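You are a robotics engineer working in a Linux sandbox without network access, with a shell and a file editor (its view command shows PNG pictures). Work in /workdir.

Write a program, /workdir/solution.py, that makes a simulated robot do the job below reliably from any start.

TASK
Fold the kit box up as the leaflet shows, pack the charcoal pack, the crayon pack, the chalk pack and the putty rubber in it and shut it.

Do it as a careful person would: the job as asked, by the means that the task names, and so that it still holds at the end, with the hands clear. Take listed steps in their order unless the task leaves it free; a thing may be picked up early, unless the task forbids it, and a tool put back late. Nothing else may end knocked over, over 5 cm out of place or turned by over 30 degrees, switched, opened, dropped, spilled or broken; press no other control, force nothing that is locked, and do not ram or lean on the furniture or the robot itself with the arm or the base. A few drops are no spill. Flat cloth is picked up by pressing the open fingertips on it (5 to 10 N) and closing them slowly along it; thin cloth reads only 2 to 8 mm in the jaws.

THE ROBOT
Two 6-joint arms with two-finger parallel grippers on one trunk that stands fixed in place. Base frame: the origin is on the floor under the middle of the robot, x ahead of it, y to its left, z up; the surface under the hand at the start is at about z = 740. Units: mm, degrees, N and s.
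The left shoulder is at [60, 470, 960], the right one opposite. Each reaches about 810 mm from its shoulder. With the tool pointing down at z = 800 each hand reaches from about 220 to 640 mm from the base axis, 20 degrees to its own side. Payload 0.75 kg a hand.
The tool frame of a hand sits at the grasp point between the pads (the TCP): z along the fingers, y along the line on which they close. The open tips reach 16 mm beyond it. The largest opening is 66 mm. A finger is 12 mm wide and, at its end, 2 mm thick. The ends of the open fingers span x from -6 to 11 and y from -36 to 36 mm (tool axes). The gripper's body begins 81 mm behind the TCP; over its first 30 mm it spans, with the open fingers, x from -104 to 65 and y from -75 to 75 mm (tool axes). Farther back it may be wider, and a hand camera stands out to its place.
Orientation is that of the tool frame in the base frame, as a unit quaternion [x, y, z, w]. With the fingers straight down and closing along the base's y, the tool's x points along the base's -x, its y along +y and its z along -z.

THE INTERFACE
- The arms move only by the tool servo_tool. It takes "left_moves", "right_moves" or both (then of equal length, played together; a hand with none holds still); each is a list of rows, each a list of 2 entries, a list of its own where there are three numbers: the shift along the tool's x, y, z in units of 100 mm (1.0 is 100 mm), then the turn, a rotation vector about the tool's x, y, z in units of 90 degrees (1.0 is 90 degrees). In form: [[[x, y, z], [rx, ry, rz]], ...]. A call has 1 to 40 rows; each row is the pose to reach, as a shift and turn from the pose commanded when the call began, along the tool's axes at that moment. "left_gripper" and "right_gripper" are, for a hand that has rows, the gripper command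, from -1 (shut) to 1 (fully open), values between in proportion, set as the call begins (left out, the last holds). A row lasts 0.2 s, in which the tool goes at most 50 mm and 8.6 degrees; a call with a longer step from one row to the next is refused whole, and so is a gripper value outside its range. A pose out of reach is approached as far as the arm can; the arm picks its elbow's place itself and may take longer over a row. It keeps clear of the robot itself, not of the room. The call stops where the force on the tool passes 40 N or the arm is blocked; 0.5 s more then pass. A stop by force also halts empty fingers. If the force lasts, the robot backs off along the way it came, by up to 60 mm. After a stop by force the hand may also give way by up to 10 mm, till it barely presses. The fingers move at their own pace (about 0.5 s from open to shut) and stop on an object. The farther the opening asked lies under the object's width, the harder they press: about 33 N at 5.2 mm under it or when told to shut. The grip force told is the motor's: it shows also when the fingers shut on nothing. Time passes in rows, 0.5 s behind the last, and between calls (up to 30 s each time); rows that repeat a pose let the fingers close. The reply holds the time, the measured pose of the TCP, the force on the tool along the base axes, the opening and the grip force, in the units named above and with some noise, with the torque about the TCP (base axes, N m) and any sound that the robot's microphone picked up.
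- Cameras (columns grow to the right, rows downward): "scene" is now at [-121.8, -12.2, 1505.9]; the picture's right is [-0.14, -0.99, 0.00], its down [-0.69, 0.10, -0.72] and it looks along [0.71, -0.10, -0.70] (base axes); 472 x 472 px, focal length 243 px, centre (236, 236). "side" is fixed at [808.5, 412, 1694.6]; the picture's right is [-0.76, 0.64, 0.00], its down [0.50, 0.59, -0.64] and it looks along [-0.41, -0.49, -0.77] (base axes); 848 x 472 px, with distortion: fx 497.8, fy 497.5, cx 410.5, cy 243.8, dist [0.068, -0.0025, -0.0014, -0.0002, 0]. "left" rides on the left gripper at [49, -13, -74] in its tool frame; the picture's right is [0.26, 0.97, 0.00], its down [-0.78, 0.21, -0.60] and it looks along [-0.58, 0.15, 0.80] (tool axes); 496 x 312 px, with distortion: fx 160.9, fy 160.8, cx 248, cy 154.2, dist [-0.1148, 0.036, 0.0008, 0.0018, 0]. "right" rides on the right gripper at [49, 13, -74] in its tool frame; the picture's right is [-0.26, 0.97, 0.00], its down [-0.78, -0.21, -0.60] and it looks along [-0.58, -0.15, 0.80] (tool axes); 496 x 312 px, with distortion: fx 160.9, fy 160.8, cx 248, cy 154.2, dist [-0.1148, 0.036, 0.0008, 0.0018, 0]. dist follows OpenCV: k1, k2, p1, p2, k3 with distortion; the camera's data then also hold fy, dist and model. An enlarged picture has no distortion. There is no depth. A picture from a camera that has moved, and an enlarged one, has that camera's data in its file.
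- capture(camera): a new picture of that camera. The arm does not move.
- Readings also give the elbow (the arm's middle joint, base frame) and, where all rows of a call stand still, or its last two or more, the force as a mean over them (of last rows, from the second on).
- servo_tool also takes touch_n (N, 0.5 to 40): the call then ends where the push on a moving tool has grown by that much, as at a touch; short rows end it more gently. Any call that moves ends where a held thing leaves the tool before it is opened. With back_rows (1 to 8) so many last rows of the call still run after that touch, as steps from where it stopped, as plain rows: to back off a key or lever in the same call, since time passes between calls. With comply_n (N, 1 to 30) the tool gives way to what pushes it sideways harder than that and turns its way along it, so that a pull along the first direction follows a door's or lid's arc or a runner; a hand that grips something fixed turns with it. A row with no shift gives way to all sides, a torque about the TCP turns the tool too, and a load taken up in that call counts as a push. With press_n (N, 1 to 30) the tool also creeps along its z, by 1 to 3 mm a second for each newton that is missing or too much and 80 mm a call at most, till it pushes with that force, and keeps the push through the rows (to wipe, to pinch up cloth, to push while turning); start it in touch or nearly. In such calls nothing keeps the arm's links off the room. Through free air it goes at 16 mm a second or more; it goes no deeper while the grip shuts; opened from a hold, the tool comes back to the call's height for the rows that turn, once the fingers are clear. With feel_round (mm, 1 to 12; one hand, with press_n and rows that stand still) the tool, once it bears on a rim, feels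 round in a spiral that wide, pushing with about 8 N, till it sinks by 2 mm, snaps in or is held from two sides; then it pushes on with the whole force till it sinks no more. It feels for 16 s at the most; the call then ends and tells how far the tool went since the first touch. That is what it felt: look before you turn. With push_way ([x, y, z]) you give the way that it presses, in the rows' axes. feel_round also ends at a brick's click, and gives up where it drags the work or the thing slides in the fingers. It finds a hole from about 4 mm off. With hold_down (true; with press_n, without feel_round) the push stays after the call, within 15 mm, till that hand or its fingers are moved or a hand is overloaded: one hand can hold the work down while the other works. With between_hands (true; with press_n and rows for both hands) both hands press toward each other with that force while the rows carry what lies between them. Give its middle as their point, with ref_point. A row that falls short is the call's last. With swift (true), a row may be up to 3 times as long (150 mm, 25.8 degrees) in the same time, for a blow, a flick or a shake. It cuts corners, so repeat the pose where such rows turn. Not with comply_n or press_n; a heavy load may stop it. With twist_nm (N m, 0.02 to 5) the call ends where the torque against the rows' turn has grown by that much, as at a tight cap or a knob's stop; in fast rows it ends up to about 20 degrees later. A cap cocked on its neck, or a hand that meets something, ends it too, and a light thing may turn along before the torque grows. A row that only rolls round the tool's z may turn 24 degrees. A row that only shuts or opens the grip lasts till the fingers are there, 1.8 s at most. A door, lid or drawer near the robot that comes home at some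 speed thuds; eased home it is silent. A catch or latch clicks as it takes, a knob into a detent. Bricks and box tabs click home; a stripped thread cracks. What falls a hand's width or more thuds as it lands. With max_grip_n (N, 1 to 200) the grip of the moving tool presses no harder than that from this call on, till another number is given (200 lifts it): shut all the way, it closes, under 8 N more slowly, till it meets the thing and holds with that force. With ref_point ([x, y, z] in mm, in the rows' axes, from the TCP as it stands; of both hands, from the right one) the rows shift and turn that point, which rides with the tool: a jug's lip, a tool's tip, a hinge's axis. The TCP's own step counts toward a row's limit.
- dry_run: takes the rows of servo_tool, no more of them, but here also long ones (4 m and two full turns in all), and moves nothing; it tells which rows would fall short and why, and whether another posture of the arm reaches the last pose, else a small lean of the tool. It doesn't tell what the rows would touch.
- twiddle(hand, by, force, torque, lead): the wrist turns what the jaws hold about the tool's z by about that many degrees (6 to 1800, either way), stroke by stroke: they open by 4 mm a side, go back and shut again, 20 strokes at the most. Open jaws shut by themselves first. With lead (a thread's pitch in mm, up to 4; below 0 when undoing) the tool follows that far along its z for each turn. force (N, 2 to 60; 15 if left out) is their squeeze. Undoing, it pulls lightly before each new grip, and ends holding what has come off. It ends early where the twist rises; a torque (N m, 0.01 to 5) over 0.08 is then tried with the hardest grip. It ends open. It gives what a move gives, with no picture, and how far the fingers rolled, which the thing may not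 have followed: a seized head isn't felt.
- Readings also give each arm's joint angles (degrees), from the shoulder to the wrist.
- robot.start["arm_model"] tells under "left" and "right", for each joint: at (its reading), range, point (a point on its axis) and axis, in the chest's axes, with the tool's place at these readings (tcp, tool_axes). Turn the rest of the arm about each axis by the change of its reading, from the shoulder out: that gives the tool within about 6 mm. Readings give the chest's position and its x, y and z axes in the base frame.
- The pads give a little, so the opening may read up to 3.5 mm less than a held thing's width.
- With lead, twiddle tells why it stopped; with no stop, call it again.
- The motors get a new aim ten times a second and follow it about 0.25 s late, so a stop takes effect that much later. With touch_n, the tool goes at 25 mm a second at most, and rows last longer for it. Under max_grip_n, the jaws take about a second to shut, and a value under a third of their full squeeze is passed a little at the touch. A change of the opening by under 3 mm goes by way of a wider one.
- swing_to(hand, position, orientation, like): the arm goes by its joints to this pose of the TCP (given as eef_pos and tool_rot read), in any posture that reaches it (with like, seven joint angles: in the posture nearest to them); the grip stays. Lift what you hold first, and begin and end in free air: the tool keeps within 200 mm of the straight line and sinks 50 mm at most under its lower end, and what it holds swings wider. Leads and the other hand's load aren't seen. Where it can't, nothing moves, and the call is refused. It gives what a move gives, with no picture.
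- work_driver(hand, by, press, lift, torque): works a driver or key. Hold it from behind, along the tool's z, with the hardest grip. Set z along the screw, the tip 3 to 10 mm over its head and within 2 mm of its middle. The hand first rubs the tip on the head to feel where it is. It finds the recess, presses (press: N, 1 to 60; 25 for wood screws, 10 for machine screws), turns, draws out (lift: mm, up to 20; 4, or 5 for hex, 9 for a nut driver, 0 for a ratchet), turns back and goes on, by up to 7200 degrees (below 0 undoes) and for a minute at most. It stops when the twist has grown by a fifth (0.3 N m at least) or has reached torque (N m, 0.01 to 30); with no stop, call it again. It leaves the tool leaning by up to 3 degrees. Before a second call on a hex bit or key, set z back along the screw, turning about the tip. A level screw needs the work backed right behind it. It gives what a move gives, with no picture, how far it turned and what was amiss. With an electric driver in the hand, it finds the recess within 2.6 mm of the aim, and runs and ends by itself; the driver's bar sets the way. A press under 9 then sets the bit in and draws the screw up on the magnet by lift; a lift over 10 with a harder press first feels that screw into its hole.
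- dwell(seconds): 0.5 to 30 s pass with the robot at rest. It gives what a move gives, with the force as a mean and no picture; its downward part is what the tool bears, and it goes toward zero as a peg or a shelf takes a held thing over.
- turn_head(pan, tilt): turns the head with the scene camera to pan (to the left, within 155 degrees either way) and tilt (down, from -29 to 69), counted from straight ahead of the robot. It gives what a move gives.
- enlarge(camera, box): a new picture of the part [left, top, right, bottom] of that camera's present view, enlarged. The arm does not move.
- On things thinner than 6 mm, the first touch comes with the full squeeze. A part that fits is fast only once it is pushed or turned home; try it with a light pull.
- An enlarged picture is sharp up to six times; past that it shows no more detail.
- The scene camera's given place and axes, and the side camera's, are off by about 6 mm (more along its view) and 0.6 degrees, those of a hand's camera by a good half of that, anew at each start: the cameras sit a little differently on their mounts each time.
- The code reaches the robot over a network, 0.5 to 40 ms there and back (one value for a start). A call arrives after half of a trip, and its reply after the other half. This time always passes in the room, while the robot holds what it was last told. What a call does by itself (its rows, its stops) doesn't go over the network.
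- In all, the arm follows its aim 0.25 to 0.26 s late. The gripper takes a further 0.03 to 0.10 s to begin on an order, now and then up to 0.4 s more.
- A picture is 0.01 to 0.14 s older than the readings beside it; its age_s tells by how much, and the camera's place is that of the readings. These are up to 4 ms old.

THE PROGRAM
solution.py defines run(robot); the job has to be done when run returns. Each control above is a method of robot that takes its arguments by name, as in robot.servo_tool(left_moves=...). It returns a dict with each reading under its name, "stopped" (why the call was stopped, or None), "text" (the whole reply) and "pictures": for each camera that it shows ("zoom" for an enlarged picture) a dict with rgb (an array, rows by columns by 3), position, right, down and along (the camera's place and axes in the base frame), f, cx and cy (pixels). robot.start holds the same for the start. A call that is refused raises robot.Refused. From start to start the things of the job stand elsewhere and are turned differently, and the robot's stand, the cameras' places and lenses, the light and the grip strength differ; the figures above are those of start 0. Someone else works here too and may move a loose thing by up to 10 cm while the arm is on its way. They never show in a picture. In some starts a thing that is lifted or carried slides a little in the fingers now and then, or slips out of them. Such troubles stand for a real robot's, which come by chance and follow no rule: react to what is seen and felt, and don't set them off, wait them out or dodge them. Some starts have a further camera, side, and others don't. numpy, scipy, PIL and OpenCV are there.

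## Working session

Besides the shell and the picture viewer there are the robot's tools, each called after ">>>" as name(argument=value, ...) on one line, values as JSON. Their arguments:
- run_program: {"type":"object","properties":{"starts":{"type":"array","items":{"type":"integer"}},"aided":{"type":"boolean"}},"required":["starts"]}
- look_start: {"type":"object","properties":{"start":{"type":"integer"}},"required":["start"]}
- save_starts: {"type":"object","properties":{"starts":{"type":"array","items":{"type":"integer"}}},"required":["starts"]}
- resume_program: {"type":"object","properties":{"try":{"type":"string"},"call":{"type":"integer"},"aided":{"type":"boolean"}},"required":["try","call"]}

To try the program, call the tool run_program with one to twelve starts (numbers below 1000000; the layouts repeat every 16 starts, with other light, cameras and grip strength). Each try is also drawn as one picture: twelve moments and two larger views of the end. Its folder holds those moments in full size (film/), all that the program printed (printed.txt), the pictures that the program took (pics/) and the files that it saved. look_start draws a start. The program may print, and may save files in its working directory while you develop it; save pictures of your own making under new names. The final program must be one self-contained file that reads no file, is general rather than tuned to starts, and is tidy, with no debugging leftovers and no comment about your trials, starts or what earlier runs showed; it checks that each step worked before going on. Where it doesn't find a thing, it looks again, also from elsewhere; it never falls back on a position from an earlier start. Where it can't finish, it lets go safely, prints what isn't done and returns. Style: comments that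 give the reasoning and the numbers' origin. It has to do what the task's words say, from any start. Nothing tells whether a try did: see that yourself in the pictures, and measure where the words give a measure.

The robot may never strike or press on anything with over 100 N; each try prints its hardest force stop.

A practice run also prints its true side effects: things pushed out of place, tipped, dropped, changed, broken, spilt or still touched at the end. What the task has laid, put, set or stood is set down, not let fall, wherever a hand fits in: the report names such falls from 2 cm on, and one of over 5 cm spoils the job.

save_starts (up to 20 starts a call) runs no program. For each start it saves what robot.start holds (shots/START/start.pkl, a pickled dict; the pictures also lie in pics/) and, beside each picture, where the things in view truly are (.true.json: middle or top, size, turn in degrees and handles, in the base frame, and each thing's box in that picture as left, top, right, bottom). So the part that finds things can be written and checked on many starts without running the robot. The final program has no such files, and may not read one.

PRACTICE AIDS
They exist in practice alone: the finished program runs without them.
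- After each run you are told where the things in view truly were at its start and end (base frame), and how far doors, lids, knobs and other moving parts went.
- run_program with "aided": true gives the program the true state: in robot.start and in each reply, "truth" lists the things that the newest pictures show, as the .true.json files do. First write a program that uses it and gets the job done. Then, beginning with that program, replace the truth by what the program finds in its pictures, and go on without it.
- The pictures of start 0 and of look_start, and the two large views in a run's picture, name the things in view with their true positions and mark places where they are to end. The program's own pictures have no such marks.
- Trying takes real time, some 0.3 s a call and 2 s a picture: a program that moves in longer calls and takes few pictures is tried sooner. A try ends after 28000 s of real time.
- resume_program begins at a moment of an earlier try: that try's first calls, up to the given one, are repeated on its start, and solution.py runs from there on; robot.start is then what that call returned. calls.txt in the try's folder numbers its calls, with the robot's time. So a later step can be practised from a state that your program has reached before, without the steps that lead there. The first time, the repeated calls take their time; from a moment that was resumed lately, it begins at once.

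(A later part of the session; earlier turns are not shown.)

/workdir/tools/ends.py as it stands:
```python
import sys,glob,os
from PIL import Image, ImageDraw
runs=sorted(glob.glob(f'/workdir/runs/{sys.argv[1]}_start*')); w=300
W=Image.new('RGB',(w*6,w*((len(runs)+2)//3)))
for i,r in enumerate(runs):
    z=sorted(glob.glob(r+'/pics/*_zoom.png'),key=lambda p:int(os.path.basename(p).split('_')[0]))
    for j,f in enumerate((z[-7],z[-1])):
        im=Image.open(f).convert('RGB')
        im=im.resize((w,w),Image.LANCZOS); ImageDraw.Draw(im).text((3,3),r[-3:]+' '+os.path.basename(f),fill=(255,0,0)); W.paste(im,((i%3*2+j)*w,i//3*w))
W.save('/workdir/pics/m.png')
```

```bash
cd /workdir && cmp solution.py old/solution_086.py && cmp solution.py runs/086_start512/solution.py && echo "same as run" && python tools/ends.py 086 && tail -n +1 runs/086_*/printed.txt | cut -c1-120 | grep -v '^$'
```

```text
same as run
==> runs/086_start501/printed.txt <==
The box is packed and shut.
==> runs/086_start502/printed.txt <==
pack the putty rubber: the pack is not in the right hand
The box is packed and shut.
==> runs/086_start503/printed.txt <==
The box is packed and shut.
==> runs/086_start504/printed.txt <==
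crack inner: stopped in row 2 (left hand): the force on the tool passed its limit at 40 N (the readings are from after t
The box is packed and shut.
==> runs/086_start505/printed.txt <==
between steps: stopped in row 24 (right hand): the force on the tool passed its limit at 40 N (the readings are from aft
fold wing+: stopped in row 22 (left hand): the force on the tool passed its limit at 40 N (the readings are from after t
The box is packed and shut.
==> runs/086_start506/printed.txt <==
The box is packed and shut.
==> runs/086_start507/printed.txt <==
The box is packed and shut.
==> runs/086_start508/printed.txt <==
crack inner: stopped in row 18 (left hand): the force on the tool passed its limit at 40 N (the readings are from after 
The box is packed and shut.
==> runs/086_start509/printed.txt <==
The box is packed and shut.
==> runs/086_start510/printed.txt <==
The box is packed and shut.
==> runs/086_start511/printed.txt <==
crack wing+: stopped in row 1 (right hand): the force on the tool passed its limit at 40 N (the readings are from after 
The box is packed and shut.
==> runs/086_start512/printed.txt <==
crack wing+: stopped in row 2 (right hand): the force on the tool passed its limit at 40 N (the readings are from after 
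The box is packed and shut.
```

View /workdir/pics/m.png

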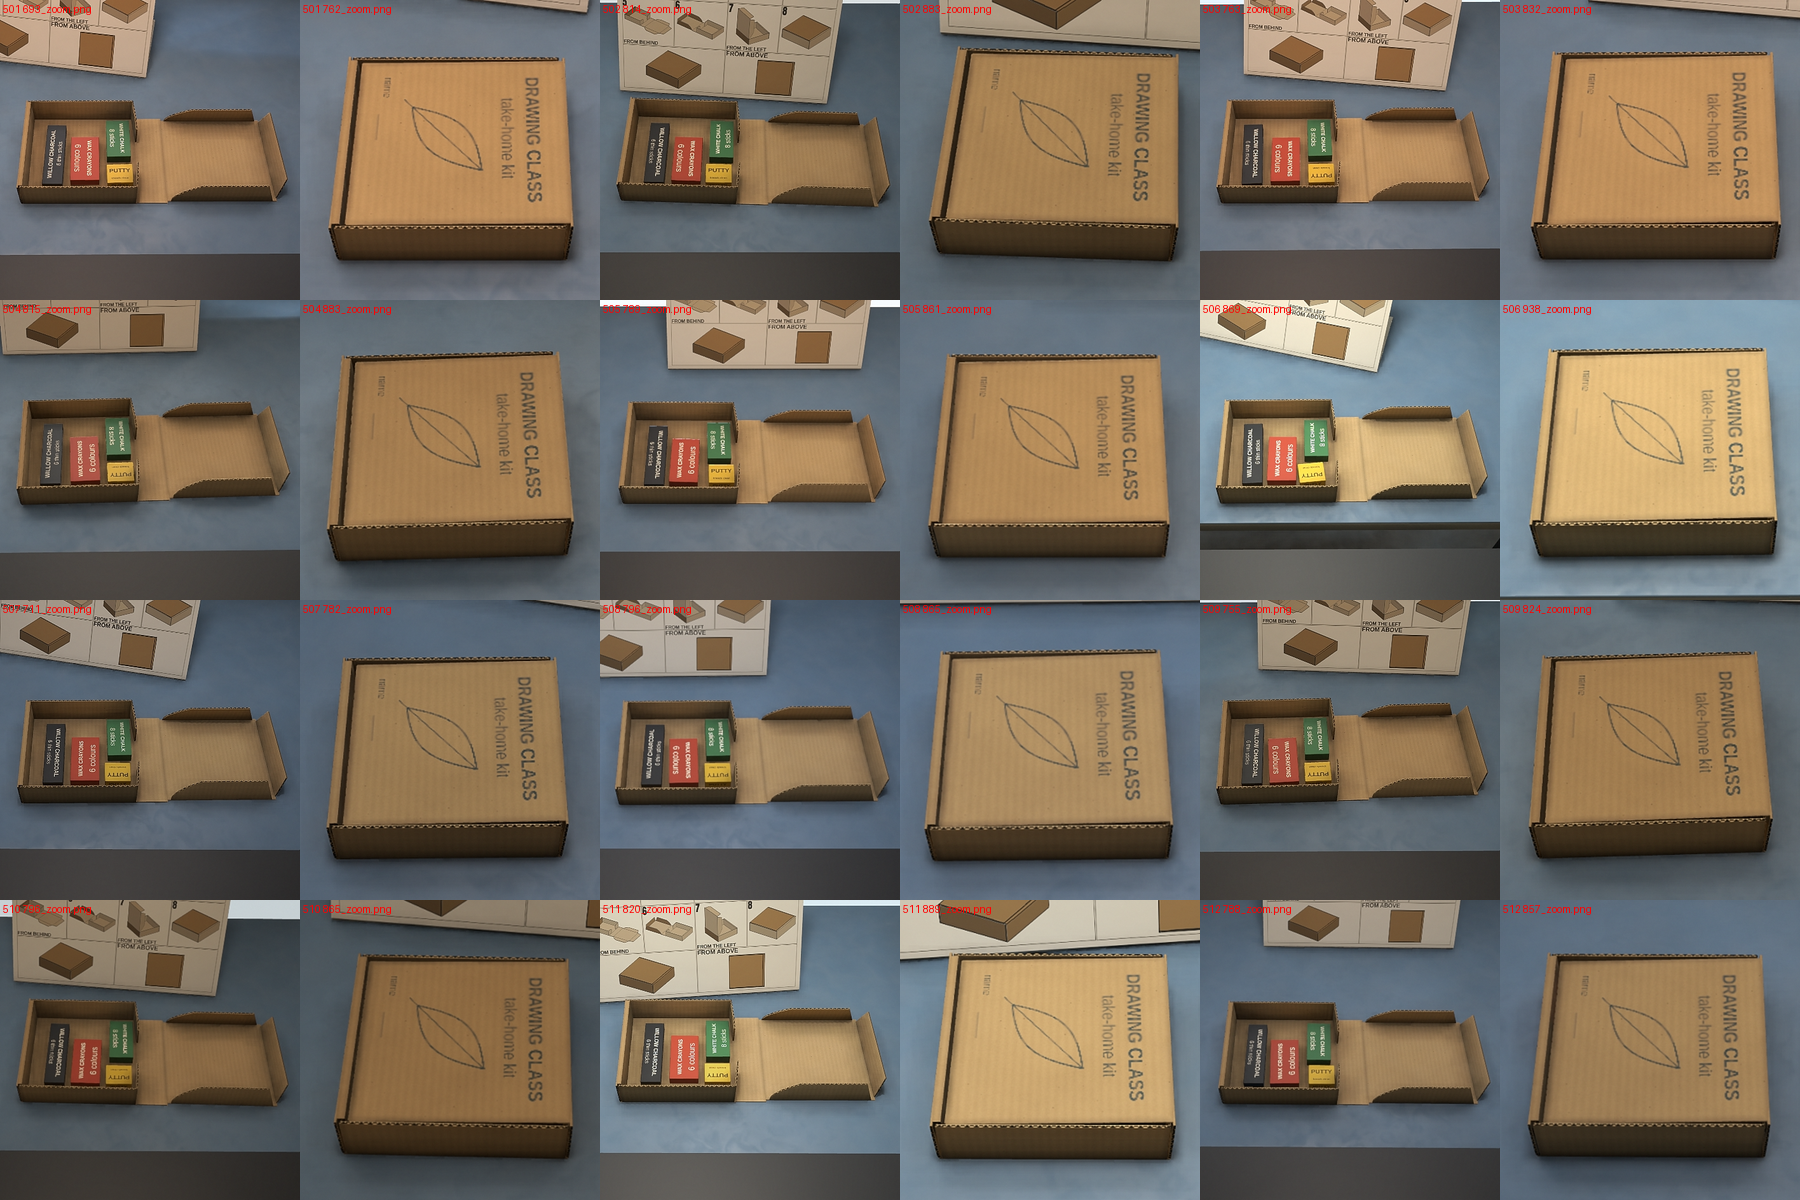

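View /workdir/runs/086_start506/film.png

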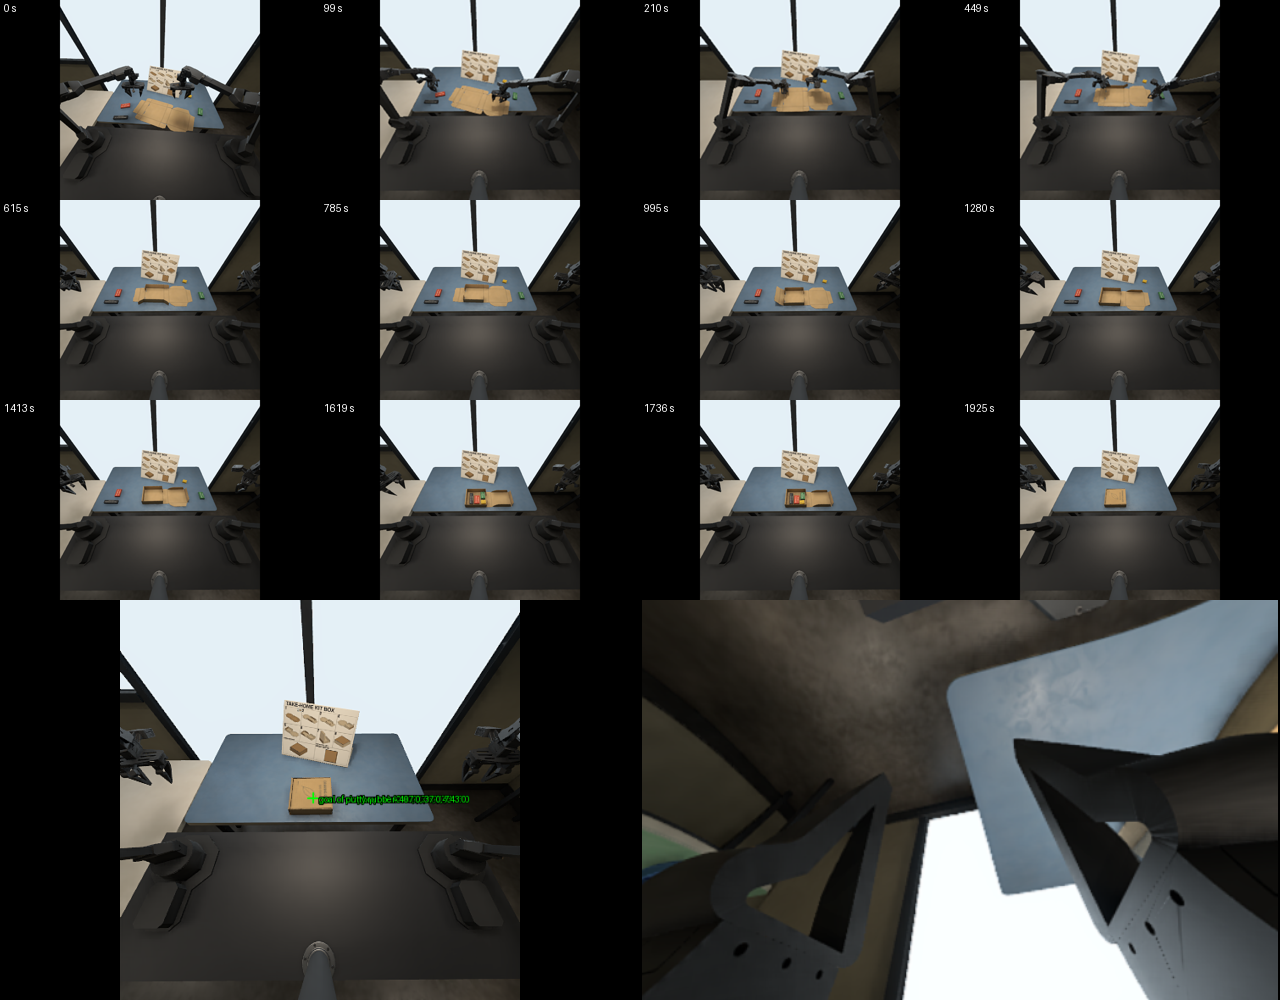

